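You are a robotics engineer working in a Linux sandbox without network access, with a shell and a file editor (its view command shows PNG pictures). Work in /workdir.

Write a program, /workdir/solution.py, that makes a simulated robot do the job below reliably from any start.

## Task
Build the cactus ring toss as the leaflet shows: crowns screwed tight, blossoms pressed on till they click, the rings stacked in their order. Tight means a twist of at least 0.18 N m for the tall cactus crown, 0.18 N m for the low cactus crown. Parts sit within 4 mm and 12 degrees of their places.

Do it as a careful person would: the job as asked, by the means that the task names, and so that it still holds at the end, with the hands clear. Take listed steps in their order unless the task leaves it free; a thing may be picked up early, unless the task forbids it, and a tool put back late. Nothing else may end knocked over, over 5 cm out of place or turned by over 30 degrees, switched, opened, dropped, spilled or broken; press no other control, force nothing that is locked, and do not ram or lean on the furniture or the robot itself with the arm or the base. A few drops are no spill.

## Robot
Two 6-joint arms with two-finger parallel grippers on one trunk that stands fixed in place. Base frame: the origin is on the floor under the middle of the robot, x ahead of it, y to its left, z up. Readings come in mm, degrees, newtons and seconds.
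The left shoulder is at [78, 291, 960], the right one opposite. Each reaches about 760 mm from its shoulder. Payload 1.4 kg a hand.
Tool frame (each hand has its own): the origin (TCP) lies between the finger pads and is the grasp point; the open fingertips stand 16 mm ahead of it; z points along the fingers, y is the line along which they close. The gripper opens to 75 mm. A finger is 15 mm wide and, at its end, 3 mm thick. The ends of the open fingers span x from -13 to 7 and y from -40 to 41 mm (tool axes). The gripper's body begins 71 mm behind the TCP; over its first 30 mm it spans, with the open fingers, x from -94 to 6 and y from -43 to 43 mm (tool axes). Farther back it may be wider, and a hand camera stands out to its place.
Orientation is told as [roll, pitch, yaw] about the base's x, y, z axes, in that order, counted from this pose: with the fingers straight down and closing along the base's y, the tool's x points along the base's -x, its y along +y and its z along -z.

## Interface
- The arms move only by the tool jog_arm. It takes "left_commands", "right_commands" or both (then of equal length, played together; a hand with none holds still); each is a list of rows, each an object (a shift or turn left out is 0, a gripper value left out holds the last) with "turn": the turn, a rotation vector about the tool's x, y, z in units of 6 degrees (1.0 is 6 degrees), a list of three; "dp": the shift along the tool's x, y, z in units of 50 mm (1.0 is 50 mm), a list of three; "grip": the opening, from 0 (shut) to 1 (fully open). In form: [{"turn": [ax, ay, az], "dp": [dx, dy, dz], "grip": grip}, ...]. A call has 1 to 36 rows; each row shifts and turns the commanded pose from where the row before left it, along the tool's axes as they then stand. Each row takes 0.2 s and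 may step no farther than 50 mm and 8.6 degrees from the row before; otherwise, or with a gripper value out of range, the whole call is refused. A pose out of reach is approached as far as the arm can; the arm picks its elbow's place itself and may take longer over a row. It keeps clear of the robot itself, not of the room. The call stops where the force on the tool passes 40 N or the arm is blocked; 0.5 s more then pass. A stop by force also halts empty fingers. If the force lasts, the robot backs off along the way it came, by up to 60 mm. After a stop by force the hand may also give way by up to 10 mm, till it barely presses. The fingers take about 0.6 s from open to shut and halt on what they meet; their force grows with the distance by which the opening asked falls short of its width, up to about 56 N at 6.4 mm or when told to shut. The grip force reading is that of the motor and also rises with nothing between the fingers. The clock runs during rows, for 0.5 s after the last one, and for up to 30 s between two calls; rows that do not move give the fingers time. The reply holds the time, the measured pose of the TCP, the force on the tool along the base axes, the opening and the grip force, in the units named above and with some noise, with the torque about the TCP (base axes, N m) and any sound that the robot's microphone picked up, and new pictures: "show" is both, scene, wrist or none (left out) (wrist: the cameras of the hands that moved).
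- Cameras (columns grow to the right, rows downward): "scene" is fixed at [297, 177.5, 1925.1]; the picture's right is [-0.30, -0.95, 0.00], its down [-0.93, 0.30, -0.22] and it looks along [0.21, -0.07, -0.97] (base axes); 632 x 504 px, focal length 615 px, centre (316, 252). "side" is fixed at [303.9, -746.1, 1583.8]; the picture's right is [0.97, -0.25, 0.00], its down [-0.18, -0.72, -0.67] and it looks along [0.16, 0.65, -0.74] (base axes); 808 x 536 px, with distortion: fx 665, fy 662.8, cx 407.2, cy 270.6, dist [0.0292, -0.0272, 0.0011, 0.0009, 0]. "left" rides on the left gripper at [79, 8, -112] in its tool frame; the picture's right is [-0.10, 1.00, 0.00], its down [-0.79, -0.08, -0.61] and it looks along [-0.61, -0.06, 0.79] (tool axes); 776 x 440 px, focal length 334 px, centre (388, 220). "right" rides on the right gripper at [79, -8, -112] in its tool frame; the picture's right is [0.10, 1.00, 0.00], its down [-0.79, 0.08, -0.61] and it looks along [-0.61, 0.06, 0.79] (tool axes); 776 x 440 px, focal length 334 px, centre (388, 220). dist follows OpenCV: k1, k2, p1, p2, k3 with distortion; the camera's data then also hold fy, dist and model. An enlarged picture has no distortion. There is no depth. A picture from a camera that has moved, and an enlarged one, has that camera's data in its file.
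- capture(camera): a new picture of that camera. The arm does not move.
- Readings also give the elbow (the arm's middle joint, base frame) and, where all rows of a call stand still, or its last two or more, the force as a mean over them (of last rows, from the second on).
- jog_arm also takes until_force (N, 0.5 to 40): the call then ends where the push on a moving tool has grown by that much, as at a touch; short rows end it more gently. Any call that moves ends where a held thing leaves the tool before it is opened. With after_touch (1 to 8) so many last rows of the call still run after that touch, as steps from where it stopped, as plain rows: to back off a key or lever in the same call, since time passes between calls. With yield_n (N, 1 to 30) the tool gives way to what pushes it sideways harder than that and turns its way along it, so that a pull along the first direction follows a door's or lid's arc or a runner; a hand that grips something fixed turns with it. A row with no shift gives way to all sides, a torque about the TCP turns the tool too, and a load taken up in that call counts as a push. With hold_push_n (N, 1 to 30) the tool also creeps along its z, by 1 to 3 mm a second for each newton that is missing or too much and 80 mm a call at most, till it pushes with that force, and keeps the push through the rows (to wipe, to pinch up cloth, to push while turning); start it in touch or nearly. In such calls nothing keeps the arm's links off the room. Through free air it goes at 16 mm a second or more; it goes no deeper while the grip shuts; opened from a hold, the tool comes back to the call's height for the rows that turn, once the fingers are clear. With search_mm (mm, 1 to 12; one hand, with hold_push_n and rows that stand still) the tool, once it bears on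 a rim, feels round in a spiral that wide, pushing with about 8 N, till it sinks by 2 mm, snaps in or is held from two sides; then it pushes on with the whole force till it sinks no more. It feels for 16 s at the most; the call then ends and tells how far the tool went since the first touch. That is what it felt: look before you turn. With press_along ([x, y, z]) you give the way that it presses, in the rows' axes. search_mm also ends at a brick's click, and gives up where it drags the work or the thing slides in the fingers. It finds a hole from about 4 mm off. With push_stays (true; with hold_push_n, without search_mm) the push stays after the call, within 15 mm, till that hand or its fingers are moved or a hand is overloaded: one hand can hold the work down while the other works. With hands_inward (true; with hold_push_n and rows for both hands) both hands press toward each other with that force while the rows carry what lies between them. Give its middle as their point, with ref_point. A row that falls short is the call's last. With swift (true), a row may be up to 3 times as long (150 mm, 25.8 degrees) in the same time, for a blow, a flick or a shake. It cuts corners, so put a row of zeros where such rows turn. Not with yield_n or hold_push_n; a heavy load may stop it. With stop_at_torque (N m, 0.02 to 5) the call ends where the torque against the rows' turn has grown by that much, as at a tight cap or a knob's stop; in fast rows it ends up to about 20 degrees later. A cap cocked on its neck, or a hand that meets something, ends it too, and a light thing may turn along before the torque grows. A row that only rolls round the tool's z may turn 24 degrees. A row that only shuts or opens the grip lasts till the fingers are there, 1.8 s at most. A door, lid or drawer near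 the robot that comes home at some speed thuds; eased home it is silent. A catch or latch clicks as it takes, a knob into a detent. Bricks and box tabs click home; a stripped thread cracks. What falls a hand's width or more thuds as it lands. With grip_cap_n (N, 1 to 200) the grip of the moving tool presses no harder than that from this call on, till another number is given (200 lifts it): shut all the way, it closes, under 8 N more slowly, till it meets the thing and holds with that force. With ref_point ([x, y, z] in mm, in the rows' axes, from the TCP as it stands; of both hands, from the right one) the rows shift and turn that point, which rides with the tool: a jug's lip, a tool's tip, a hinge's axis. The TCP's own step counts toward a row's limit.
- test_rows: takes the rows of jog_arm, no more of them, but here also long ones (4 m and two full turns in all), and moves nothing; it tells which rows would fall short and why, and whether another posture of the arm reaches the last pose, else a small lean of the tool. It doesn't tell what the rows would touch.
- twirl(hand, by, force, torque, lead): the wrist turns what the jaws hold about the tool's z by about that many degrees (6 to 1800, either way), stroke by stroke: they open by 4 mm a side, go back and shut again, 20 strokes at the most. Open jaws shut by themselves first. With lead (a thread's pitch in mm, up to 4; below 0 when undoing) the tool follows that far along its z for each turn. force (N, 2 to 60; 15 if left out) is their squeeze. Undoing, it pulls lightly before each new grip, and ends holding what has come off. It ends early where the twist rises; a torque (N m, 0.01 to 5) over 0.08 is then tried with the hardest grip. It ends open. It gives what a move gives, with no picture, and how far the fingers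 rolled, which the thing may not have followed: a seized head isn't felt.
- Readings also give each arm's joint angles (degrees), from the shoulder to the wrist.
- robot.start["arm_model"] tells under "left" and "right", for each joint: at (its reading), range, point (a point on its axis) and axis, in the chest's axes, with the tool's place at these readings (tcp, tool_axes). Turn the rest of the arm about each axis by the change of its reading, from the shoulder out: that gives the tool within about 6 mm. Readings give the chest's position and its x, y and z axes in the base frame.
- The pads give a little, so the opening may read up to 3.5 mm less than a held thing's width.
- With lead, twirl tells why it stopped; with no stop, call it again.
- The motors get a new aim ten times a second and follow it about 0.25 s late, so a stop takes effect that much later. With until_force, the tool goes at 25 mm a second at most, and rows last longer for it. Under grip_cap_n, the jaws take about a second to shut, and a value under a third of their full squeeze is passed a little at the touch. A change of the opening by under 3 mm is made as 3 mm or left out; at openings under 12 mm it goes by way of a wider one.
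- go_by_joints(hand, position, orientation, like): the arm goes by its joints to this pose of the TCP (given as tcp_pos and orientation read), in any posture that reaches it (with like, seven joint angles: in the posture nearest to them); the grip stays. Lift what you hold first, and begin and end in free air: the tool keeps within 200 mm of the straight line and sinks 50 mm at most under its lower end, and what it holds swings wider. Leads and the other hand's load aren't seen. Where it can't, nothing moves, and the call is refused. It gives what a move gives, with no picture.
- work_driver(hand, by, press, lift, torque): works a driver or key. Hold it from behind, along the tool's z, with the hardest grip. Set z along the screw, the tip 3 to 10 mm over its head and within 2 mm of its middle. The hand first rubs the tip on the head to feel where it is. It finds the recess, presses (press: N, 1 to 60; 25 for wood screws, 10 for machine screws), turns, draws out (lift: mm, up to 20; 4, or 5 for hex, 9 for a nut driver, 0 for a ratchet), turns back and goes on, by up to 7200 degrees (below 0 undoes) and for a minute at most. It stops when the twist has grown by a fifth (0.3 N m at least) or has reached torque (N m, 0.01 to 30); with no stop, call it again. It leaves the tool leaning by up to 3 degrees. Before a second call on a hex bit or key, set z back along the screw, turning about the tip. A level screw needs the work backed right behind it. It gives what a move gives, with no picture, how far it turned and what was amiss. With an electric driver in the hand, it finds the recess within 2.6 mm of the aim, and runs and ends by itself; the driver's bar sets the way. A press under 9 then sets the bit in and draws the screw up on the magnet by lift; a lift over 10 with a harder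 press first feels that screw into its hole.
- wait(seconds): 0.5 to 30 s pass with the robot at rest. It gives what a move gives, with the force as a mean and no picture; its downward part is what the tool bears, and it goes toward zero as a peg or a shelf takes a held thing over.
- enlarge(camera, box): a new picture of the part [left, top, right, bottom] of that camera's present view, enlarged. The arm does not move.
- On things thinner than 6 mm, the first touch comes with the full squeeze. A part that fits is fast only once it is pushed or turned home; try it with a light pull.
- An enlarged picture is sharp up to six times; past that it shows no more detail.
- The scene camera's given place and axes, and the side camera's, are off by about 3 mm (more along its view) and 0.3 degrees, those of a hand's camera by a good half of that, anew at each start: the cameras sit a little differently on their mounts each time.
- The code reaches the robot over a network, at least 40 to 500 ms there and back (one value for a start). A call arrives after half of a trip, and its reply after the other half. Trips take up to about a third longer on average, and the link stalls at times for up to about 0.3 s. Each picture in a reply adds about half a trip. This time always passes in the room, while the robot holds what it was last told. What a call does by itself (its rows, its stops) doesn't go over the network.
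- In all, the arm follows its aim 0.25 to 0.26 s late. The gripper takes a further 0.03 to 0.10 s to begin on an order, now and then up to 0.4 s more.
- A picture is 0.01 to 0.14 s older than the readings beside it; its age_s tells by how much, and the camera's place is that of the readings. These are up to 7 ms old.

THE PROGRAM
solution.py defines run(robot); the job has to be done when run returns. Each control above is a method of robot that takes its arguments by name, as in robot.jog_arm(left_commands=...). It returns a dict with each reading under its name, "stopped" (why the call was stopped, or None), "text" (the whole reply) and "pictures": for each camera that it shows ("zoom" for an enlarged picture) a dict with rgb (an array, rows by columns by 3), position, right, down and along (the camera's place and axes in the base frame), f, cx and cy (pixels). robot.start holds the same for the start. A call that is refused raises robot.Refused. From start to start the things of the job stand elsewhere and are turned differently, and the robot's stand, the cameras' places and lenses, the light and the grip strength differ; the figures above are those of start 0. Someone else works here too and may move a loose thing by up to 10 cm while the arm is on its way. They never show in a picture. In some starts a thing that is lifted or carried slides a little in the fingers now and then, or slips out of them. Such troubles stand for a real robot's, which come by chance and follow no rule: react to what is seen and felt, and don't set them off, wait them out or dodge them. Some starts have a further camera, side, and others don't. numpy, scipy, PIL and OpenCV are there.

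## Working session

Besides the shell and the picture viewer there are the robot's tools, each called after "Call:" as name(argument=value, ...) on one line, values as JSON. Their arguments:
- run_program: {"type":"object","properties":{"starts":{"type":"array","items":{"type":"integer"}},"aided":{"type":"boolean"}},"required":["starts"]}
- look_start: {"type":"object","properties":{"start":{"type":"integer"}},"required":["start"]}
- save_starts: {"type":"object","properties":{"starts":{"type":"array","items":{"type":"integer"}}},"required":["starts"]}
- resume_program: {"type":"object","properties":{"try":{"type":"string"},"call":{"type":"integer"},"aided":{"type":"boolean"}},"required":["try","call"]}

Start 0 reads:
t: 0.0
left_tcp_pos: [290.8, 163.3, 1014.8]
left_orientation: [-0.6, 0.0, -0.1]
left_ft_force: [0.5, 0.4, 0.0]
left_ft_torque: [-0.02, 0.01, 0.03]
left_opening: 74.9
left_gripper_force: 0.0
left_joint angles: [26.1, 7.8, 0.0, 88.3, 83.7, 89.5, 26.1]
left_elbow: [109.9, 274.9, 1222.0]
right_tcp_pos: [268.8, -450.5, 987.6]
right_orientation: [-0.8, 0.4, -0.2]
right_ft_force: [0.5, 1.3, -0.1]
right_ft_torque: [0.0, 0.01, 0.05]
right_opening: 74.9
right_gripper_force: 0.1
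right_joint angles: [-30.3, 4.8, 0.0, 97.9, 77.2, 90.9, -30.1]
right_elbow: [95.9, -320.9, 1222.9]
chest position: [-0.1, -0.0, 960.1]
chest axes: [[1.0, -0.0004, 0.0], [0.0004, 1.0, 0.0], [0.0, 0.0, 1.0]]
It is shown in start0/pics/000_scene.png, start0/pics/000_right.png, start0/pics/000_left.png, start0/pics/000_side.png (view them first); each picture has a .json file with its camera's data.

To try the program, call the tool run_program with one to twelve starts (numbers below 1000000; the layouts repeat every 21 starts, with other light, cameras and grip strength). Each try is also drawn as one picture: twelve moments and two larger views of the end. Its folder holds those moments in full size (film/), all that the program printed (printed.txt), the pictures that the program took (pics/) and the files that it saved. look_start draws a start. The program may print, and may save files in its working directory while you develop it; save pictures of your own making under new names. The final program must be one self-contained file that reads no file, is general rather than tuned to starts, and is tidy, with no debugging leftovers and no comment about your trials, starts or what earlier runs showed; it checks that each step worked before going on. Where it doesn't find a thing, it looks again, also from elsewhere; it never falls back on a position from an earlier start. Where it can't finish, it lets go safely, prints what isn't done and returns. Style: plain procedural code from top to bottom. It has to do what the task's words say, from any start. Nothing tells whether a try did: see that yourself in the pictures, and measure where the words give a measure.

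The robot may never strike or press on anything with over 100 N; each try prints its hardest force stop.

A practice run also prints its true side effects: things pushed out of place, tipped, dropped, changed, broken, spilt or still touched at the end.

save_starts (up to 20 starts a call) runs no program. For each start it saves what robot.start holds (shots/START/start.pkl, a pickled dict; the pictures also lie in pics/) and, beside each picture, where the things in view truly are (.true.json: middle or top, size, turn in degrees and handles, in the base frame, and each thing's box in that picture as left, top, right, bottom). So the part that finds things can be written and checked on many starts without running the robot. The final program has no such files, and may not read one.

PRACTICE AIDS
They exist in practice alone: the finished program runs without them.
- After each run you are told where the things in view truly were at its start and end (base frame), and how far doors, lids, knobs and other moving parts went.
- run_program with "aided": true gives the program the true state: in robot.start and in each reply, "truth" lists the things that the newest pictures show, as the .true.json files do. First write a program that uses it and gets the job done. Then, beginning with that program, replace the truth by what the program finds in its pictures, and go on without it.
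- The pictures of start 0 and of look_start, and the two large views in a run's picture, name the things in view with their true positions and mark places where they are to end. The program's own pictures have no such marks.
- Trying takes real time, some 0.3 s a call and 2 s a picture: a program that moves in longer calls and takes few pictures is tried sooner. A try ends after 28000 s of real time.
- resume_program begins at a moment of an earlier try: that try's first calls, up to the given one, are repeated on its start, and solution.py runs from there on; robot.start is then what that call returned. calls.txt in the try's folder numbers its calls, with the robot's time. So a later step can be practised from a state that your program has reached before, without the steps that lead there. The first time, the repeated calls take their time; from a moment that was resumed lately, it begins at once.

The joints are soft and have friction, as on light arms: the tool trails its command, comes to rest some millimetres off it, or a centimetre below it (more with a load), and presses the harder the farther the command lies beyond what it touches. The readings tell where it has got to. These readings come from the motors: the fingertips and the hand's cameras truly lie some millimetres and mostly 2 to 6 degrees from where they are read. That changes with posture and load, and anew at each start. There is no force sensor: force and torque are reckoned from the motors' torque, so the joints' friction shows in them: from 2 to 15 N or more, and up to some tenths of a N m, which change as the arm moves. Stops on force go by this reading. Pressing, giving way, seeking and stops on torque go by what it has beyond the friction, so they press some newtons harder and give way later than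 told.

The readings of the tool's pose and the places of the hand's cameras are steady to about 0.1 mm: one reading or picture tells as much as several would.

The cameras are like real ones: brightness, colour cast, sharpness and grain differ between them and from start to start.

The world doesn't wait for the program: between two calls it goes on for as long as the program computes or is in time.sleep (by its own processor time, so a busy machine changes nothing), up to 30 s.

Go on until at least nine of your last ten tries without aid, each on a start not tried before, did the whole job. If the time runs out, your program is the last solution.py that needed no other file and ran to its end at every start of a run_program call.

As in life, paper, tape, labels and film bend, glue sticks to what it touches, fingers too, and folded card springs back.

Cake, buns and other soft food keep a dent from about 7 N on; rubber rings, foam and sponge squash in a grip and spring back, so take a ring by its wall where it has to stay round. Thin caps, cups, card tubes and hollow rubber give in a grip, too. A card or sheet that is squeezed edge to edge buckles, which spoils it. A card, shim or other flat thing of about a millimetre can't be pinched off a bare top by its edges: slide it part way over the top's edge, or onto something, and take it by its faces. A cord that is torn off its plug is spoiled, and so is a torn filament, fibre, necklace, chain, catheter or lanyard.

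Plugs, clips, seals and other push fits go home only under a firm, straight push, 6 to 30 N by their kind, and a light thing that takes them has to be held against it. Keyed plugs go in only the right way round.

```bash
cd /workdir; ls -laR . | head -60; cat start0/pics/*.json; nproc; free -g; python3 -c "import cv2, scipy, numpy; print(cv2.__version__, scipy.__version__, numpy.__version__)"; python3 --version; pip list 2>/dev/null
```

```text
.:
total 16
drwxr-xr-x  4 agent agent 4096 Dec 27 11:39 .
drwxr-xr-x 22 root  root  4096 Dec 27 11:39 ..
drwxr-xr-x  2 agent agent 4096 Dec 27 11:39 pics
drwxr-xr-x  3 agent agent 4096 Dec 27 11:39 start0

./pics:
total 8
drwxr-xr-x 2 agent agent 4096 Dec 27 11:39 .
drwxr-xr-x 4 agent agent 4096 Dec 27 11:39 ..

./start0:
total 12
drwxr-xr-x 3 agent agent 4096 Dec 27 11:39 .
drwxr-xr-x 4 agent agent 4096 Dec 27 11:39 ..
drwxr-xr-x 2 agent agent 4096 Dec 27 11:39 pics

./start0/pics:
total 2100
drwxr-xr-x 2 agent agent   4096 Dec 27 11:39 .
drwxr-xr-x 3 agent agent   4096 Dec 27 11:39 ..
-rw-r--r-- 1 agent agent    198 Jan  1  1970 000_left.json
-rw-r--r-- 1 agent agent 436911 Jan  1  1970 000_left.png
-rw-r--r-- 1 agent agent    197 Jan  1  1970 000_right.json
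-rw-r--r-- 1 agent agent 471034 Jan  1  1970 000_right.png
-rw-r--r-- 1 agent agent    197 Jan  1  1970 000_scene.json
-rw-r--r-- 1 agent agent 520838 Jan  1  1970 000_scene.png
-rw-r--r-- 1 agent agent    274 Jan  1  1970 000_side.json
-rw-r--r-- 1 agent agent 691138 Jan  1  1970 000_side.png
{"position": [212.4, 172.1, 1127.0], "right": [0.0983, 0.9951, -0.0088], "down": [0.7869, -0.0723, 0.6128], "along": [0.6092, -0.0671, -0.7901], "f": 333.5, "cx": 388.0, "cy": 220.0, "age_s": 0.113}{"position": [189.8, -456.1, 1099.8], "right": [-0.0951, 0.9954, -0.0131], "down": [0.7907, 0.0834, 0.6065], "along": [0.6048, 0.0473, -0.795], "f": 333.5, "cx": 388.0, "cy": 220.0, "age_s": 0.114}{"position": [297.0, 177.5, 1925.1], "right": [-0.3043, -0.9526, 0.0], "down": [-0.9287, 0.2967, -0.2226], "along": [0.2121, -0.0678, -0.9749], "f": 615.4, "cx": 316.0, "cy": 252.0, "age_s": 0.107}{"position": [303.9, -746.1, 1583.8], "right": [0.9694, -0.2455, 0.0], "down": [-0.1822, -0.7193, -0.6704], "along": [0.1646, 0.6499, -0.742], "f": 665.0, "cx": 407.2, "cy": 270.6, "fy": 662.8, "dist": [0.0292, -0.0272, 0.0011, 0.0009, 0], "model": "radial", "age_s": 0.106}2
               total        used        free      shared  buff/cache   available
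Mem:               3           0           3           0           0           3
Swap:              0           0           0
4.12.0 1.16.1 2.3.5
Python 3.13.15
```

View /workdir/start0/pics/000_scene.png

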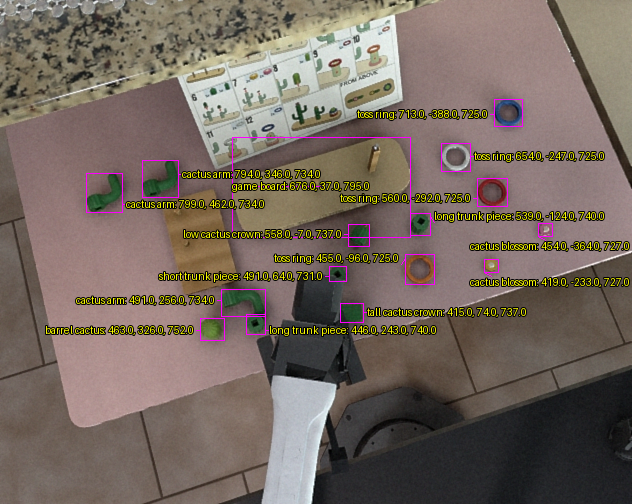

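View /workdir/start0/pics/000_right.png

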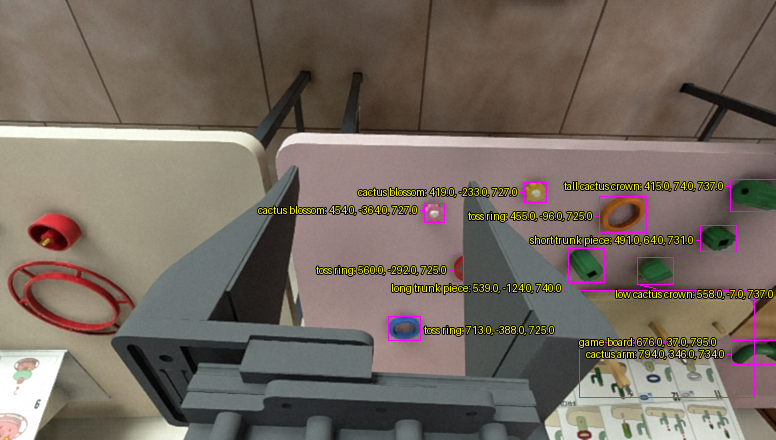

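View /workdir/start0/pics/000_left.png

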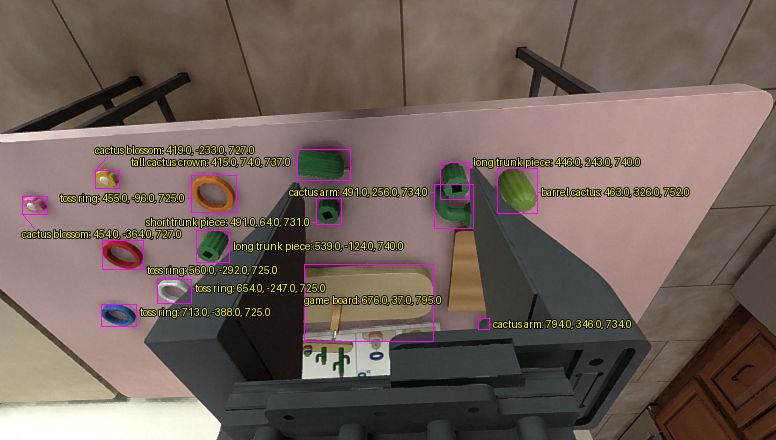

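View /workdir/start0/pics/000_side.png

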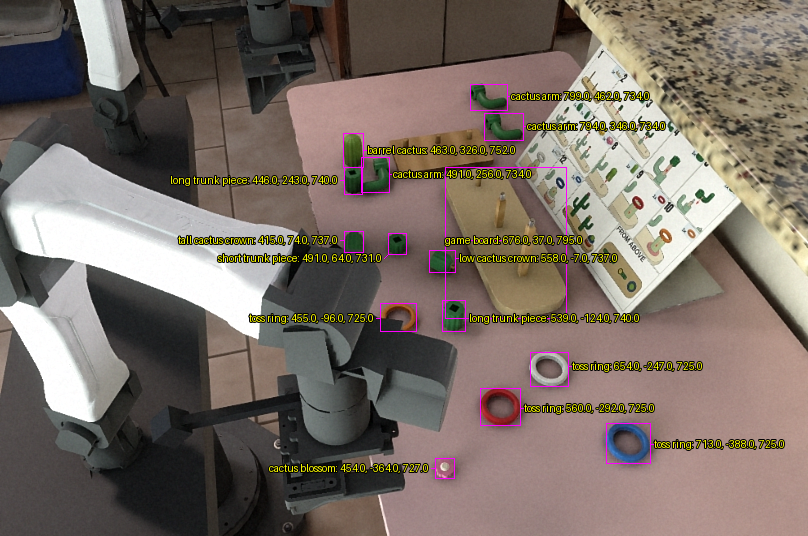

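Call:
save_starts(starts=[0,1,2,3,4,5,6,7,8,9,10,11,12,13,14,15,16,17,18,19])

```text
shots/0: start.pkl, pics/000_scene.true.json, pics/000_right.true.json, pics/000_left.true.json, pics/000_side.true.json
shots/1: start.pkl, pics/000_scene.true.json, pics/000_right.true.json, pics/000_left.true.json, pics/000_side.true.json
shots/2: start.pkl, pics/000_scene.true.json, pics/000_right.true.json, pics/000_left.true.json, pics/000_side.true.json
shots/3: start.pkl, pics/000_scene.true.json, pics/000_right.true.json, pics/000_left.true.json, pics/000_side.true.json
shots/4: start.pkl, pics/000_scene.true.json, pics/000_right.true.json, pics/000_left.true.json, pics/000_side.true.json
shots/5: start.pkl, pics/000_scene.true.json, pics/000_right.true.json, pics/000_left.true.json, pics/000_side.true.json
shots/6: start.pkl, pics/000_scene.true.json, pics/000_right.true.json, pics/000_left.true.json, pics/000_side.true.json
shots/7: start.pkl, pics/000_scene.true.json, pics/000_right.true.json, pics/000_left.true.json, pics/000_side.true.json
shots/8: start.pkl, pics/000_scene.true.json, pics/000_right.true.json, pics/000_left.true.json, pics/000_side.true.json
shots/9: start.pkl, pics/000_scene.true.json, pics/000_right.true.json, pics/000_left.true.json, pics/000_side.true.json
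shots/10: start.pkl, pics/000_scene.true.json, pics/000_right.true.json, pics/000_left.true.json, pics/000_side.true.json
shots/11: start.pkl, pics/000_scene.true.json, pics/000_right.true.json, pics/000_left.true.json, pics/000_side.true.json
shots/12: start.pkl, pics/000_scene.true.json, pics/000_right.true.json, pics/000_left.true.json, pics/000_side.true.json
shots/13: start.pkl, pics/000_scene.true.json, pics/000_right.true.json, pics/000_left.true.json, pics/000_side.true.json
shots/14: start.pkl, pics/000_scene.true.json, pics/000_right.true.json, pics/000_left.true.json, pics/000_side.true.json
shots/15: start.pkl, pics/000_scene.true.json, pics/000_right.true.json, pics/000_left.true.json, pics/000_side.true.json
shots/16: start.pkl, pics/000_scene.true.json, pics/000_right.true.json, pics/000_left.true.json, pics/000_side.true.json
shots/17: start.pkl, pics/000_scene.true.json, pics/000_right.true.json, pics/000_left.true.json, pics/000_side.true.json
shots/18: start.pkl, pics/000_scene.true.json, pics/000_right.true.json, pics/000_left.true.json, pics/000_side.true.json
shots/19: start.pkl, pics/000_scene.true.json, pics/000_right.true.json, pics/000_left.true.json, pics/000_side.true.json
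```

Call:
look_start(start=1)

```text
t: 0.0
left_tcp_pos: [299.3, 150.9, 995.1]
left_orientation: [0.3, -0.5, -0.3]
left_ft_force: [-0.8, 0.9, 0.0]
left_ft_torque: [0.0, 0.01, 0.0]
left_opening: 75.0
left_gripper_force: 0.0
left_joint angles: [28.0, 10.2, 0.0, 89.9, 79.5, 90.5, 27.7]
left_elbow: [119.0, 269.0, 1219.9]
right_tcp_pos: [306.8, -129.9, 985.5]
right_orientation: [0.6, -0.1, 0.2]
right_ft_force: [-0.2, -0.2, -0.7]
right_ft_torque: [-0.01, -0.01, -0.01]
right_opening: 75.0
right_gripper_force: 0.1
right_joint angles: [30.1, 13.9, 0.0, 87.7, 78.1, 89.5, 29.9]
right_elbow: [131.9, -258.2, 1216.1]
chest position: [-0.1, -0.0, 960.0]
chest axes: [[1.0, -0.0004, 0.0], [0.0004, 1.0, 0.0], [0.0, 0.0, 1.0]]
pictures: runs/002_start1/pics/000_scene.png, runs/002_start1/pics/000_right.png, runs/002_start1/pics/000_left.png, runs/002_start1/pics/000_side.png
```

```bash
cd /workdir; ls shots/0 shots/0/pics; cat shots/0/pics/000_scene.true.json; echo; python3 -c "
import pickle
d=pickle.load(open('shots/0/start.pkl','rb'))
for k,v in d.items():
    if k=='pictures':
        for c,p in v.items(): print(c,{a:(b if a!='rgb' else b.shape) for a,b in p.items()})
    else: print(k,repr(v))
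"
```

```text
shots/0:
pics
start.pkl

shots/0/pics:
000_left.json
000_left.png
000_left.true.json
000_right.json
000_right.png
000_right.true.json
000_scene.json
000_scene.png
000_scene.true.json
000_side.json
000_side.png
000_side.true.json
{"time_s": 0.0, "things": [{"name": "game board", "centre": [676.0, 37.0, 795.0], "size": [360.0, 124.0, 150.0], "yaw": 90.0, "tilt": 0, "foot_top_z": [720.0, 870.0], "box": [232, 137, 410, 237]}, {"name": "long trunk piece", "centre": [446.0, 243.0, 740.0], "size": [34.0, 34.0, 40.0], "yaw": -173.0, "tilt": 0, "foot_top_z": [720.0, 760.0], "box": [246, 314, 265, 334]}, {"name": "cactus arm", "centre": [799.0, 462.0, 734.0], "size": [75.0, 34.0, 62.0], "yaw": -84.0, "tilt": 90, "foot_top_z": [712.0, 756.0], "box": [86, 173, 122, 212]}, {"name": "short trunk piece", "centre": [491.0, 64.0, 731.0], "size": [34.0, 34.0, 22.0], "yaw": 107.0, "tilt": 0, "foot_top_z": [720.0, 742.0], "box": [329, 266, 346, 281]}, {"name": "cactus arm", "centre": [491.0, 256.0, 734.0], "size": [75.0, 34.0, 62.0], "yaw": -90.0, "tilt": 90, "foot_top_z": [712.0, 756.0], "box": [221, 289, 265, 316]}, {"name": "long trunk piece", "centre": [539.0, -124.0, 740.0], "size": [34.0, 34.0, 40.0], "yaw": 43.0, "tilt": 0, "foot_top_z": [720.0, 760.0], "box": [410, 213, 430, 235]}, {"name": "cactus arm", "centre": [794.0, 346.0, 734.0], "size": [75.0, 34.0, 62.0], "yaw": -89.0, "tilt": 90, "foot_top_z": [712.0, 756.0], "box": [142, 160, 178, 197]}, {"name": "barrel cactus", "centre": [463.0, 326.0, 752.0], "size": [38.0, 38.0, 64.0], "yaw": -50.0, "tilt": 0, "foot_top_z": [720.0, 784.0], "box": [200, 318, 224, 340]}, {"name": "toss ring", "centre": [560.0, -292.0, 725.0], "size": [58.0, 58.0, 11.0], "yaw": 24.0, "tilt": 0, "foot_top_z": [720.0, 731.0], "box": [477, 178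, 507, 206]}, {"name": "toss ring", "centre": [455.0, -96.0, 725.0], "size": [58.0, 58.0, 11.0], "yaw": -5.0, "tilt": 0, "foot_top_z": [720.0, 731.0], "box": [405, 254, 434, 284]}, {"name": "toss ring", "centre": [654.0, -247.0, 725.0], "size": [58.0, 58.0, 11.0], "yaw": -5.0, "tilt": 0, "foot_top_z": [720.0, 731.0], "box": [441, 143, 470, 171]}, {"name": "toss ring", "centre": [713.0, -388.0, 725.0], "size": [58.0, 58.0, 11.0], "yaw": -103.0, "tilt": 0, "foot_top_z": [720.0, 731.0], "box": [494, 99, 522, 126]}, {"name": "tall cactus crown", "centre": [415.0, 74.0, 737.0], "size": [34.0, 34.0, 65.0], "yaw": -10.0, "tilt": 90, "foot_top_z": [720.0, 754.0], "box": [340, 303, 363, 322]}, {"name": "cactus blossom", "centre": [454.0, -364.0, 727.0], "size": [25.0, 24.0, 14.0], "yaw": -98.0, "tilt": 0, "foot_top_z": [720.0, 734.0], "box": [538, 223, 552, 236]}, {"name": "low cactus crown", "centre": [558.0, -7.0, 737.0], "size": [34.0, 34.0, 41.0], "yaw": 43.0, "tilt": 90, "foot_top_z": [720.0, 754.0], "box": [348, 224, 369, 246]}, {"name": "cactus blossom", "centre": [419.0, -233.0, 727.0], "size": [25.0, 24.0, 14.0], "yaw": -99.0, "tilt": 0, "foot_top_z": [720.0, 734.0], "box": [484, 259, 498, 272]}]}
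stopped None
text 't: 0.0\nleft_tcp_pos: [290.8, 163.3, 1014.8]\nleft_orientation: [-0.6, 0.0, -0.1]\nleft_ft_force: [0.5, 0.4, 0.0]\nleft_ft_torque: [-0.02, 0.01, 0.03]\nleft_opening: 74.9\nleft_gripper_force: 0.0\nleft_joint angles: [26.1, 7.8, 0.0, 88.3, 83.7, 89.5, 26.1]\nleft_elbow: [109.9, 274.9, 1222.0]\nright_tcp_pos: [268.8, -450.5, 987.6]\nright_orientation: [-0.8, 0.4, -0.2]\nright_ft_force: [0.5, 1.3, -0.1]\nright_ft_torque: [0.0, 0.01, 0.05]\nright_opening: 74.9\nright_gripper_force: 0.1\nright_joint angles: [-30.3, 4.8, 0.0, 97.9, 77.2, 90.9, -30.1]\nright_elbow: [95.9, -320.9, 1222.9]\nchest position: [-0.1, -0.0, 960.1]\nchest axes: [[1.0, -0.0004, 0.0], [0.0004, 1.0, 0.0], [0.0, 0.0, 1.0]]'
t 0.0
left_tcp_pos [290.8, 163.3, 1014.8]
left_orientation [-0.6, 0.0, -0.1]
left_ft_force [0.5, 0.4, 0.0]
left_ft_torque [-0.02, 0.01, 0.03]
left_opening 74.9
left_gripper_force 0.0
left_joint angles [26.1, 7.8, 0.0, 88.3, 83.7, 89.5, 26.1]
left_elbow [109.9, 274.9, 1222.0]
right_tcp_pos [268.8, -450.5, 987.6]
right_orientation [-0.8, 0.4, -0.2]
right_ft_force [0.5, 1.3, -0.1]
right_ft_torque [0.0, 0.01, 0.05]
right_opening 74.9
right_gripper_force 0.1
right_joint angles [-30.3, 4.8, 0.0, 97.9, 77.2, 90.9, -30.1]
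right_elbow [95.9, -320.9, 1222.9]
chest position [-0.1, -0.0, 960.1]
chest axes [[1.0, -0.0004, 0.0], [0.0004, 1.0, 0.0], [0.0, 0.0, 1.0]]
scene {'position': array([ 297. ,  177.5, 1925.1]), 'right': array([-0.3043, -0.9526,  0.    ]), 'down': array([-0.9287,  0.2967, -0.2226]), 'along': array([ 0.2121, -0.0678, -0.9749]), 'f': 615.4, 'cx': 316.0, 'cy': 252.0, 'age_s': 0.107, 'rgb': (504, 632, 3)}
right {'position': array([ 189.8, -456.1, 1099.8]), 'right': array([-0.0951,  0.9954, -0.0131]), 'down': array([0.7907, 0.0834, 0.6065]), 'along': array([ 0.6048,  0.0473, -0.795 ]), 'f': 333.5, 'cx': 388.0, 'cy': 220.0, 'age_s': 0.114, 'rgb': (440, 776, 3)}
left {'position': array([ 212.4,  172.1, 1127. ]), 'right': array([ 0.0983,  0.9951, -0.0088]), 'down': array([ 0.7869, -0.0723,  0.6128]), 'along': array([ 0.6092, -0.0671, -0.7901]), 'f': 333.5, 'cx': 388.0, 'cy': 220.0, 'age_s': 0.113, 'rgb': (440, 776, 3)}
side {'position': array([ 303.9, -746.1, 1583.8]), 'right': array([ 0.9694, -0.2455,  0.    ]), 'down': array([-0.1822, -0.7193, -0.6704]), 'along': array([ 0.1646,  0.6499, -0.742 ]), 'f': 665.0, 'cx': 407.2, 'cy': 270.6, 'fy': 662.8, 'dist': array([ 0.0292, -0.0272,  0.0011,  0.0009,  0.    ]), 'model': 'radial', 'age_s': 0.106, 'rgb': (536, 808, 3)}
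arm_model {'left': {'at': [26.15, 7.84, 0.0, 88.28, 83.67, 89.49, 26.12], 'range': [[-148.0, 173.0], [-88.0, 118.0], [0.0, 0.0], [2.0, 175.0], [-88.0, 88.0], [2.0, 178.0], [-118.0, 118.0]], 'point': [[60.0, 300.0, -40.9], [77.9, 291.2, 0.0], [77.9, 291.2, 0.0], [110.3, 275.3, 261.5], [334.7, 165.1, 295.1], [370.4, 147.6, 221.2], [334.9, 164.7, 185.8]], 'axis': [[0.0, 0.0, -1.0], [0.4407, 0.8977, 0.0], [0.0, 0.0, 0.0], [0.4407, 0.8977, 0.0], [0.4407, 0.8977, 0.0], [0.8977, -0.4406, 0.0037], [0.0006, 0.0096, 1.0]], 'slides': [False, False, False, False, False, False, False], 'tcp': [290.8, 163.5, 54.8], 'tool_axes': [[-1.0, 0.0005, 0.0006], [0.0005, 1.0, -0.0096], [-0.0006, -0.0096, -1.0]]}, 'right': {'at': [-30.27, 4.75, 0.0, 97.91, 77.24, 90.89, -30.14], 'range': [[-148.0, 173.0], [-88.0, 118.0], [0.0, 0.0], [2.0, 175.0], [-88.0, 88.0], [2.0, 178.0], [-118.0, 118.0]], 'point': [[60.0, -300.0, -40.9], [77.3, -310.1, 0.0], [77.3, -310.1, 0.0], [96.2, -321.1, 263.1], [314.0, -448.2, 267.9], [348.2, -468.2, 194.0], [313.9, -448.8, 158.6]], 'axis': [[0.0, 0.0, 1.0], [0.5041, 0.8637, 0.0], [0.0, 0.0, 0.0], [0.5041, 0.8637, 0.0], [0.5041, 0.8637, 0.0], [-0.8637, 0.5041, -0.0017], [-0.0063, -0.0142, -0.9999]], 'slides': [False, False, False, False, False, False, False], 'tcp': [269.0, -450.6, 27.9], 'tool_axes': [[-1.0, 0.0023, 0.0063], [0.0022, 0.9999, -0.0142], [-0.0063, -0.0142, -0.9999]]}}
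```

View /workdir/runs/002_start1/pics/000_scene.png

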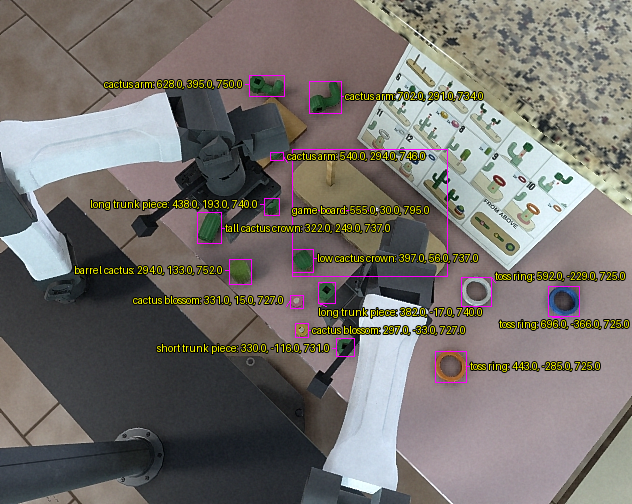

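View /workdir/runs/002_start1/pics/000_side.png

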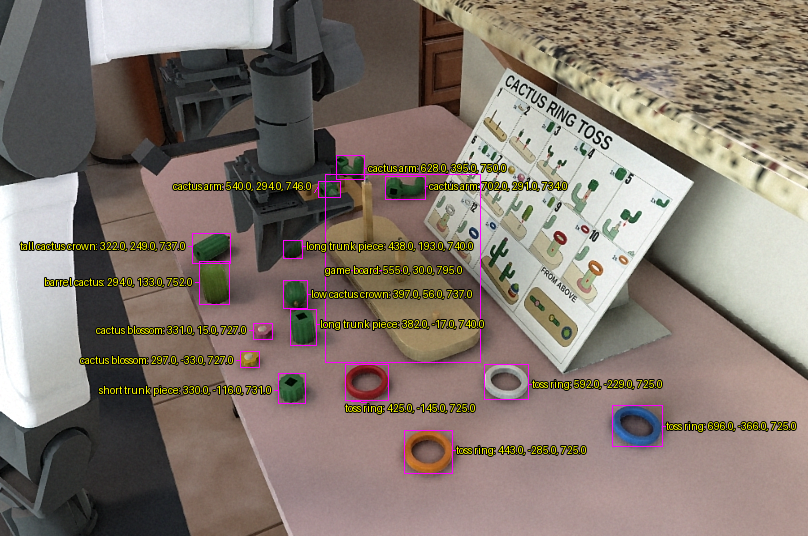

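```bash
cd /workdir; mkdir -p tmp; cat > tmp/sheet.py <<'E'
import pickle, numpy as np, cv2, json, glob
ims=[]
for s in range(20):
    d=pickle.load(open(f'shots/{s}/start.pkl','rb'))
    P=d.get('pictures',d)
    p=P['scene']
    print(s, list(P.keys()) if 'pictures' in d else '', p['position'], p['along'], p['f'], p['rgb'].shape, d['chest position'])
    im=p['rgb'][:,:,::-1].copy()
    cv2.putText(im,str(s),(5,30),0,1,(0,255,255),2)
    ims.append(cv2.resize(im,(632,504)))
for k in range(0,20,6):
    g=ims[k:k+6]
    while len(g)<6: g.append(np.zeros_like(ims[0]))
    cv2.imwrite(f'tmp/sheet{k//6}.png',np.vstack([np.hstack(g[:3]),np.hstack(g[3:])]))
for s in range(20):
    seen={}
    for f in glob.glob(f'shots/{s}/pics/*.true.json'):
        for t in json.load(open(f))['things']:
            seen[(t['name'],tuple(t['centre']))]=t
    print('---',s,len(seen))
    if s<6:
      for k in sorted(seen):
        t=seen[k]; print('  ',t['name'],t['centre'],t['size'],t['yaw'],t['tilt'],t['foot_top_z'],{a:b for a,b in t.items() if a not in('name','centre','size','yaw','tilt','foot_top_z','box')})
E
python3 tmp/sheet.py
```

```text
0 ['scene', 'right', 'left', 'side'] [ 297.   177.5 1925.1] [ 0.2121 -0.0678 -0.9749] 615.4 (504, 632, 3) [-0.1, -0.0, 960.1]
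1 ['scene', 'right', 'left', 'side'] [ 184.3 -176.8 1828.3] [ 0.215   0.2044 -0.955 ] 570.0 (504, 632, 3) [-0.1, -0.0, 960.0]
2 ['scene', 'right', 'left', 'side'] [ 635.9 -167.3 1822.7] [-0.1118  0.104  -0.9883] 536.1 (504, 632, 3) [0.0, 0.1, 960.0]
3 ['scene', 'right', 'left', 'side'] [ 727.3  -20.3 1857.8] [-0.2196 -0.0216 -0.9754] 692.4 (504, 632, 3) [-0.1, -0.0, 960.0]
4 ['scene', 'right', 'left', 'side'] [ 297.8 -227.  1860.1] [ 0.1724  0.2622 -0.9495] 654.6 (504, 632, 3) [0.0, 0.1, 959.9]
5 ['scene', 'right', 'left', 'side'] [ 270.1 -190.9 1811.4] [ 0.2436  0.0775 -0.9668] 635.6 (504, 632, 3) [0.1, 0.1, 960.0]
6 ['scene', 'right', 'left', 'side'] [ 590.7 -121.1 1872. ] [-0.1085  0.1552 -0.9819] 563.4 (504, 632, 3) [0.0, 0.1, 960.0]
7 ['scene', 'right', 'left', 'side'] [ 180.7 -246.  1806.9] [ 0.2046  0.2671 -0.9417] 589.7 (504, 632, 3) [0.1, 0.0, 960.0]
8 ['scene', 'right', 'left', 'side'] [ 525.7  -56.1 1864.2] [ 0.0623 -0.0304 -0.9976] 467.8 (504, 632, 3) [-0.1, -0.0, 959.8]
9 ['scene', 'right', 'left', 'side'] [  31.5  -70.4 1836.3] [ 0.3795  0.0442 -0.9241] 658.5 (504, 632, 3) [0.0, 0.0, 959.7]
10 ['scene', 'right', 'left', 'side'] [ 671.     9.6 1838.6] [-0.2911  0.0295 -0.9562] 587.0 (504, 632, 3) [0.1, 0.1, 959.9]
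11 ['scene', 'right', 'left', 'side'] [ 155.9  -62.6 1895.1] [ 0.1447  0.1766 -0.9736] 580.5 (504, 632, 3) [0.2, -0.0, 960.0]
12 ['scene', 'right', 'left', 'side'] [ 468.1  -15.8 1911.1] [-0.0533  0.0717 -0.996 ] 541.8 (504, 632, 3) [-0.0, 0.1, 960.1]
13 ['scene', 'right', 'left', 'side'] [  32.5 -287.6 2183.4] [ 0.2995  0.2138 -0.9298] 692.4 (504, 632, 3) [0.2, 0.0, 960.0]
14 ['scene', 'right', 'left', 'side'] [  73.8 -298.5 1752.2] [ 0.2995  0.1567 -0.9412] 607.2 (504, 632, 3) [0.1, -0.0, 960.0]
15 ['scene', 'right', 'left', 'side'] [ 131.5 -435.5 2049.9] [ 0.2015  0.2895 -0.9357] 692.4 (504, 632, 3) [-0.0, 0.0, 960.0]
16 ['scene', 'right', 'left', 'side'] [ 244.2 -170.9 1838.4] [ 0.0979  0.2628 -0.9599] 541.0 (504, 632, 3) [-0.1, 0.1, 960.0]
17 ['scene', 'right', 'left', 'side'] [ 121.8  236.5 1842.1] [ 0.2594 -0.3365 -0.9052] 592.0 (504, 632, 3) [-0.0, -0.1, 959.9]
18 ['scene', 'right', 'left', 'side'] [ 695.7  -46.7 2167.7] [-0.2244  0.0565 -0.9728] 692.4 (504, 632, 3) [0.1, -0.0, 959.9]
19 ['scene', 'right', 'left', 'side'] [ 619.7 -122.5 1843.1] [-0.1627  0.0225 -0.9864] 548.3 (504, 632, 3) [0.0, -0.1, 959.9]
--- 0 16
   barrel cactus [463.0, 326.0, 752.0] [38.0, 38.0, 64.0] -50.0 0 [720.0, 784.0] {}
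   cactus arm [491.0, 256.0, 734.0] [75.0, 34.0, 62.0] -90.0 90 [712.0, 756.0] {}
   cactus arm [794.0, 346.0, 734.0] [75.0, 34.0, 62.0] -89.0 90 [712.0, 756.0] {}
   cactus arm [799.0, 462.0, 734.0] [75.0, 34.0, 62.0] -84.0 90 [712.0, 756.0] {}
   cactus blossom [419.0, -233.0, 727.0] [25.0, 24.0, 14.0] -99.0 0 [720.0, 734.0] {}
   cactus blossom [454.0, -364.0, 727.0] [25.0, 24.0, 14.0] -98.0 0 [720.0, 734.0] {}
   game board [676.0, 37.0, 795.0] [360.0, 124.0, 150.0] 90.0 0 [720.0, 870.0] {}
   long trunk piece [446.0, 243.0, 740.0] [34.0, 34.0, 40.0] -173.0 0 [720.0, 760.0] {}
   long trunk piece [539.0, -124.0, 740.0] [34.0, 34.0, 40.0] 43.0 0 [720.0, 760.0] {}
   low cactus crown [558.0, -7.0, 737.0] [34.0, 34.0, 41.0] 43.0 90 [720.0, 754.0] {}
   short trunk piece [491.0, 64.0, 731.0] [34.0, 34.0, 22.0] 107.0 0 [720.0, 742.0] {}
   tall cactus crown [415.0, 74.0, 737.0] [34.0, 34.0, 65.0] -10.0 90 [720.0, 754.0] {}
   toss ring [455.0, -96.0, 725.0] [58.0, 58.0, 11.0] -5.0 0 [720.0, 731.0] {}
   toss ring [560.0, -292.0, 725.0] [58.0, 58.0, 11.0] 24.0 0 [720.0, 731.0] {}
   toss ring [654.0, -247.0, 725.0] [58.0, 58.0, 11.0] -5.0 0 [720.0, 731.0] {}
   toss ring [713.0, -388.0, 725.0] [58.0, 58.0, 11.0] -103.0 0 [720.0, 731.0] {}
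--- 1 16
   barrel cactus [294.0, 133.0, 752.0] [38.0, 38.0, 64.0] -156.0 0 [720.0, 784.0] {}
   cactus arm [540.0, 294.0, 746.0] [75.0, 34.0, 62.0] -82.0 90 [724.0, 768.0] {}
   cactus arm [628.0, 395.0, 750.0] [75.0, 34.0, 62.0] -67.0 12 [711.0, 788.0] {}
   cactus arm [702.0, 291.0, 734.0] [75.0, 34.0, 62.0] -30.0 90 [712.0, 756.0] {}
   cactus blossom [297.0, -33.0, 727.0] [25.0, 24.0, 14.0] -16.0 0 [720.0, 734.0] {}
   cactus blossom [331.0, 15.0, 727.0] [25.0, 24.0, 14.0] 121.0 0 [720.0, 734.0] {}
   game board [555.0, 30.0, 795.0] [360.0, 124.0, 150.0] -90.0 0 [720.0, 870.0] {}
   long trunk piece [382.0, -17.0, 740.0] [34.0, 34.0, 40.0] -86.0 0 [720.0, 760.0] {}
   long trunk piece [438.0, 193.0, 740.0] [34.0, 34.0, 40.0] 58.0 0 [720.0, 760.0] {}
   low cactus crown [397.0, 56.0, 737.0] [34.0, 34.0, 41.0] -15.0 90 [720.0, 754.0] {}
   short trunk piece [330.0, -116.0, 731.0] [34.0, 34.0, 22.0] 122.0 0 [720.0, 742.0] {}
   tall cactus crown [322.0, 249.0, 737.0] [34.0, 34.0, 65.0] -63.0 90 [720.0, 754.0] {}
   toss ring [425.0, -145.0, 725.0] [58.0, 58.0, 11.0] -36.0 0 [720.0, 731.0] {}
   toss ring [443.0, -285.0, 725.0] [58.0, 58.0, 11.0] 12.0 0 [720.0, 731.0] {}
   toss ring [592.0, -229.0, 725.0] [58.0, 58.0, 11.0] 6.0 0 [720.0, 731.0] {}
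   toss ring [696.0, -366.0, 725.0] [58.0, 58.0, 11.0] 1.0 0 [720.0, 731.0] {}
--- 2 16
   barrel cactus [382.0, 209.0, 752.0] [38.0, 38.0, 64.0] 34.0 0 [720.0, 784.0] {}
   cactus arm [448.0, -7.0, 734.0] [75.0, 34.0, 62.0] -14.0 90 [712.0, 756.0] {}
   cactus arm [624.0, 325.0, 760.0] [75.0, 34.0, 62.0] 115.0 26 [715.0, 806.0] {}
   cactus arm [699.0, 270.0, 734.0] [75.0, 34.0, 62.0] -100.0 90 [712.0, 756.0] {}
   cactus blossom [378.0, 277.0, 727.0] [25.0, 24.0, 14.0] 107.0 0 [720.0, 734.0] {}
   cactus blossom [382.0, 74.0, 727.0] [25.0, 24.0, 14.0] -44.0 0 [720.0, 734.0] {}
   game board [609.0, -27.0, 795.0] [360.0, 124.0, 150.0] -89.0 0 [720.0, 870.0] {}
   long trunk piece [434.0, -449.0, 740.0] [34.0, 34.0, 40.0] -33.0 0 [720.0, 760.0] {}
   long trunk piece [445.0, 108.0, 740.0] [34.0, 34.0, 40.0] -91.0 0 [720.0, 760.0] {}
   low cactus crown [371.0, -306.0, 737.0] [34.0, 34.0, 41.0] -125.0 90 [720.0, 754.0] {}
   short trunk piece [458.0, -192.0, 731.0] [34.0, 34.0, 22.0] -168.0 0 [720.0, 742.0] {}
   tall cactus crown [441.0, -82.0, 737.0] [34.0, 34.0, 65.0] -32.0 90 [720.0, 754.0] {}
   toss ring [383.0, -221.0, 725.0] [58.0, 58.0, 11.0] 113.0 0 [720.0, 731.0] {}
   toss ring [468.0, -321.0, 725.0] [58.0, 58.0, 11.0] -92.0 0 [720.0, 731.0] {}
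   toss ring [541.0, -457.0, 725.0] [58.0, 58.0, 11.0] -135.0 0 [720.0, 731.0] {}
   toss ring [648.0, -259.0, 725.0] [58.0, 58.0, 11.0] -77.0 0 [720.0, 731.0] {}
--- 3 16
   barrel cactus [378.0, 114.0, 752.0] [38.0, 38.0, 64.0] -114.0 0 [720.0, 784.0] {}
   cactus arm [321.0, 281.0, 734.0] [75.0, 34.0, 62.0] 49.0 90 [712.0, 756.0] {}
   cactus arm [665.0, 290.0, 746.0] [75.0, 34.0, 62.0] 71.0 90 [724.0, 768.0] {}
   cactus arm [723.0, 348.0, 746.0] [75.0, 34.0, 62.0] -67.0 90 [724.0, 768.0] {}
   cactus blossom [353.0, -43.0, 727.0] [25.0, 24.0, 14.0] -129.0 0 [720.0, 734.0] {}
   cactus blossom [481.0, 187.0, 727.0] [25.0, 24.0, 14.0] 92.0 0 [720.0, 734.0] {}
   game board [613.0, 40.0, 795.0] [360.0, 124.0, 150.0] -96.0 0 [720.0, 870.0] {}
   long trunk piece [361.0, 38.0, 740.0] [34.0, 34.0, 40.0] 152.0 0 [720.0, 760.0] {}
   long trunk piece [457.0, 105.0, 740.0] [34.0, 34.0, 40.0] 102.0 0 [720.0, 760.0] {}
   low cactus crown [459.0, 34.0, 737.0] [34.0, 34.0, 41.0] -18.0 90 [720.0, 754.0] {}
   short trunk piece [476.0, -75.0, 731.0] [34.0, 34.0, 22.0] -152.0 0 [720.0, 742.0] {}
   tall cactus crown [374.0, -162.0, 737.0] [34.0, 34.0, 65.0] -36.0 90 [720.0, 754.0] {}
   toss ring [431.0, -315.0, 725.0] [58.0, 58.0, 11.0] -17.0 0 [720.0, 731.0] {}
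   toss ring [469.0, -152.0, 725.0] [58.0, 58.0, 11.0] -69.0 0 [720.0, 731.0] {}
   toss ring [550.0, -263.0, 725.0] [58.0, 58.0, 11.0] 159.0 0 [720.0, 731.0] {}
   toss ring [653.0, -404.0, 725.0] [58.0, 58.0, 11.0] 85.0 0 [720.0, 731.0] {}
--- 4 16
   barrel cactus [474.0, 18.0, 752.0] [38.0, 38.0, 64.0] 77.0 0 [720.0, 784.0] {}
   cactus arm [534.0, 191.0, 734.0] [75.0, 34.0, 62.0] 159.0 90 [712.0, 756.0] {}
   cactus arm [556.0, 371.0, 746.0] [75.0, 34.0, 62.0] 157.0 90 [724.0, 768.0] {}
   cactus arm [787.0, 308.0, 734.0] [75.0, 34.0, 62.0] 50.0 90 [712.0, 756.0] {}
   cactus blossom [417.0, 271.0, 727.0] [25.0, 24.0, 14.0] -50.0 0 [720.0, 734.0] {}
   cactus blossom [586.0, -27.0, 727.0] [25.0, 24.0, 14.0] 175.0 0 [720.0, 734.0] {}
   game board [685.0, 97.0, 795.0] [360.0, 124.0, 150.0] -90.0 0 [720.0, 870.0] {}
   long trunk piece [410.0, 356.0, 740.0] [34.0, 34.0, 40.0] 7.0 0 [720.0, 760.0] {}
   long trunk piece [500.0, 89.0, 740.0] [34.0, 34.0, 40.0] 59.0 0 [720.0, 760.0] {}
   low cactus crown [556.0, -102.0, 737.0] [34.0, 34.0, 41.0] -17.0 90 [720.0, 754.0] {}
   short trunk piece [486.0, 151.0, 731.0] [34.0, 34.0, 22.0] -103.0 0 [720.0, 742.0] {}
   tall cactus crown [404.0, 85.0, 737.0] [34.0, 34.0, 65.0] -100.0 90 [720.0, 754.0] {}
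   toss ring [456.0, -90.0, 725.0] [58.0, 58.0, 11.0] -105.0 0 [720.0, 731.0] {}
   toss ring [545.0, -300.0, 725.0] [58.0, 58.0, 11.0] -18.0 0 [720.0, 731.0] {}
   toss ring [586.0, -186.0, 725.0] [58.0, 58.0, 11.0] -24.0 0 [720.0, 731.0] {}
   toss ring [743.0, -220.0, 725.0] [58.0, 58.0, 11.0] 161.0 0 [720.0, 731.0] {}
--- 5 16
   barrel cactus [428.0, 181.0, 752.0] [38.0, 38.0, 64.0] 86.0 0 [720.0, 784.0] {}
   cactus arm [517.0, 335.0, 734.0] [75.0, 34.0, 62.0] 164.0 90 [712.0, 756.0] {}
   cactus arm [536.0, 230.0, 760.0] [75.0, 34.0, 62.0] 4.0 32 [714.0, 806.0] {}
   cactus arm [765.0, 126.0, 734.0] [75.0, 34.0, 62.0] -113.0 90 [712.0, 756.0] {}
   cactus blossom [359.0, -107.0, 727.0] [25.0, 24.0, 14.0] 65.0 0 [720.0, 734.0] {}
   cactus blossom [456.0, -203.0, 727.0] [25.0, 24.0, 14.0] 85.0 0 [720.0, 734.0] {}
   game board [605.0, -70.0, 795.0] [360.0, 124.0, 150.0] -90.0 0 [720.0, 870.0] {}
   long trunk piece [455.0, 34.0, 740.0] [34.0, 34.0, 40.0] -171.0 0 [720.0, 760.0] {}
   long trunk piece [659.0, -504.0, 740.0] [34.0, 34.0, 40.0] 82.0 0 [720.0, 760.0] {}
   low cactus crown [458.0, -481.0, 737.0] [34.0, 34.0, 41.0] 169.0 90 [720.0, 754.0] {}
   short trunk piece [441.0, -21.0, 731.0] [34.0, 34.0, 22.0] -174.0 0 [720.0, 742.0] {}
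   tall cactus crown [460.0, -107.0, 737.0] [34.0, 34.0, 65.0] 149.0 90 [720.0, 754.0] {}
   toss ring [357.0, -317.0, 725.0] [58.0, 58.0, 11.0] 173.0 0 [720.0, 731.0] {}
   toss ring [463.0, -344.0, 725.0] [58.0, 58.0, 11.0] -11.0 0 [720.0, 731.0] {}
   toss ring [607.0, -423.0, 725.0] [58.0, 58.0, 11.0] -45.0 0 [720.0, 731.0] {}
   toss ring [621.0, -296.0, 725.0] [58.0, 58.0, 11.0] -81.0 0 [720.0, 731.0] {}
--- 6 16
--- 7 16
--- 8 16
--- 9 16
--- 10 16
--- 11 16
--- 12 16
--- 13 16
--- 14 16
--- 15 16
--- 16 16
--- 17 16
--- 18 16
--- 19 16
```

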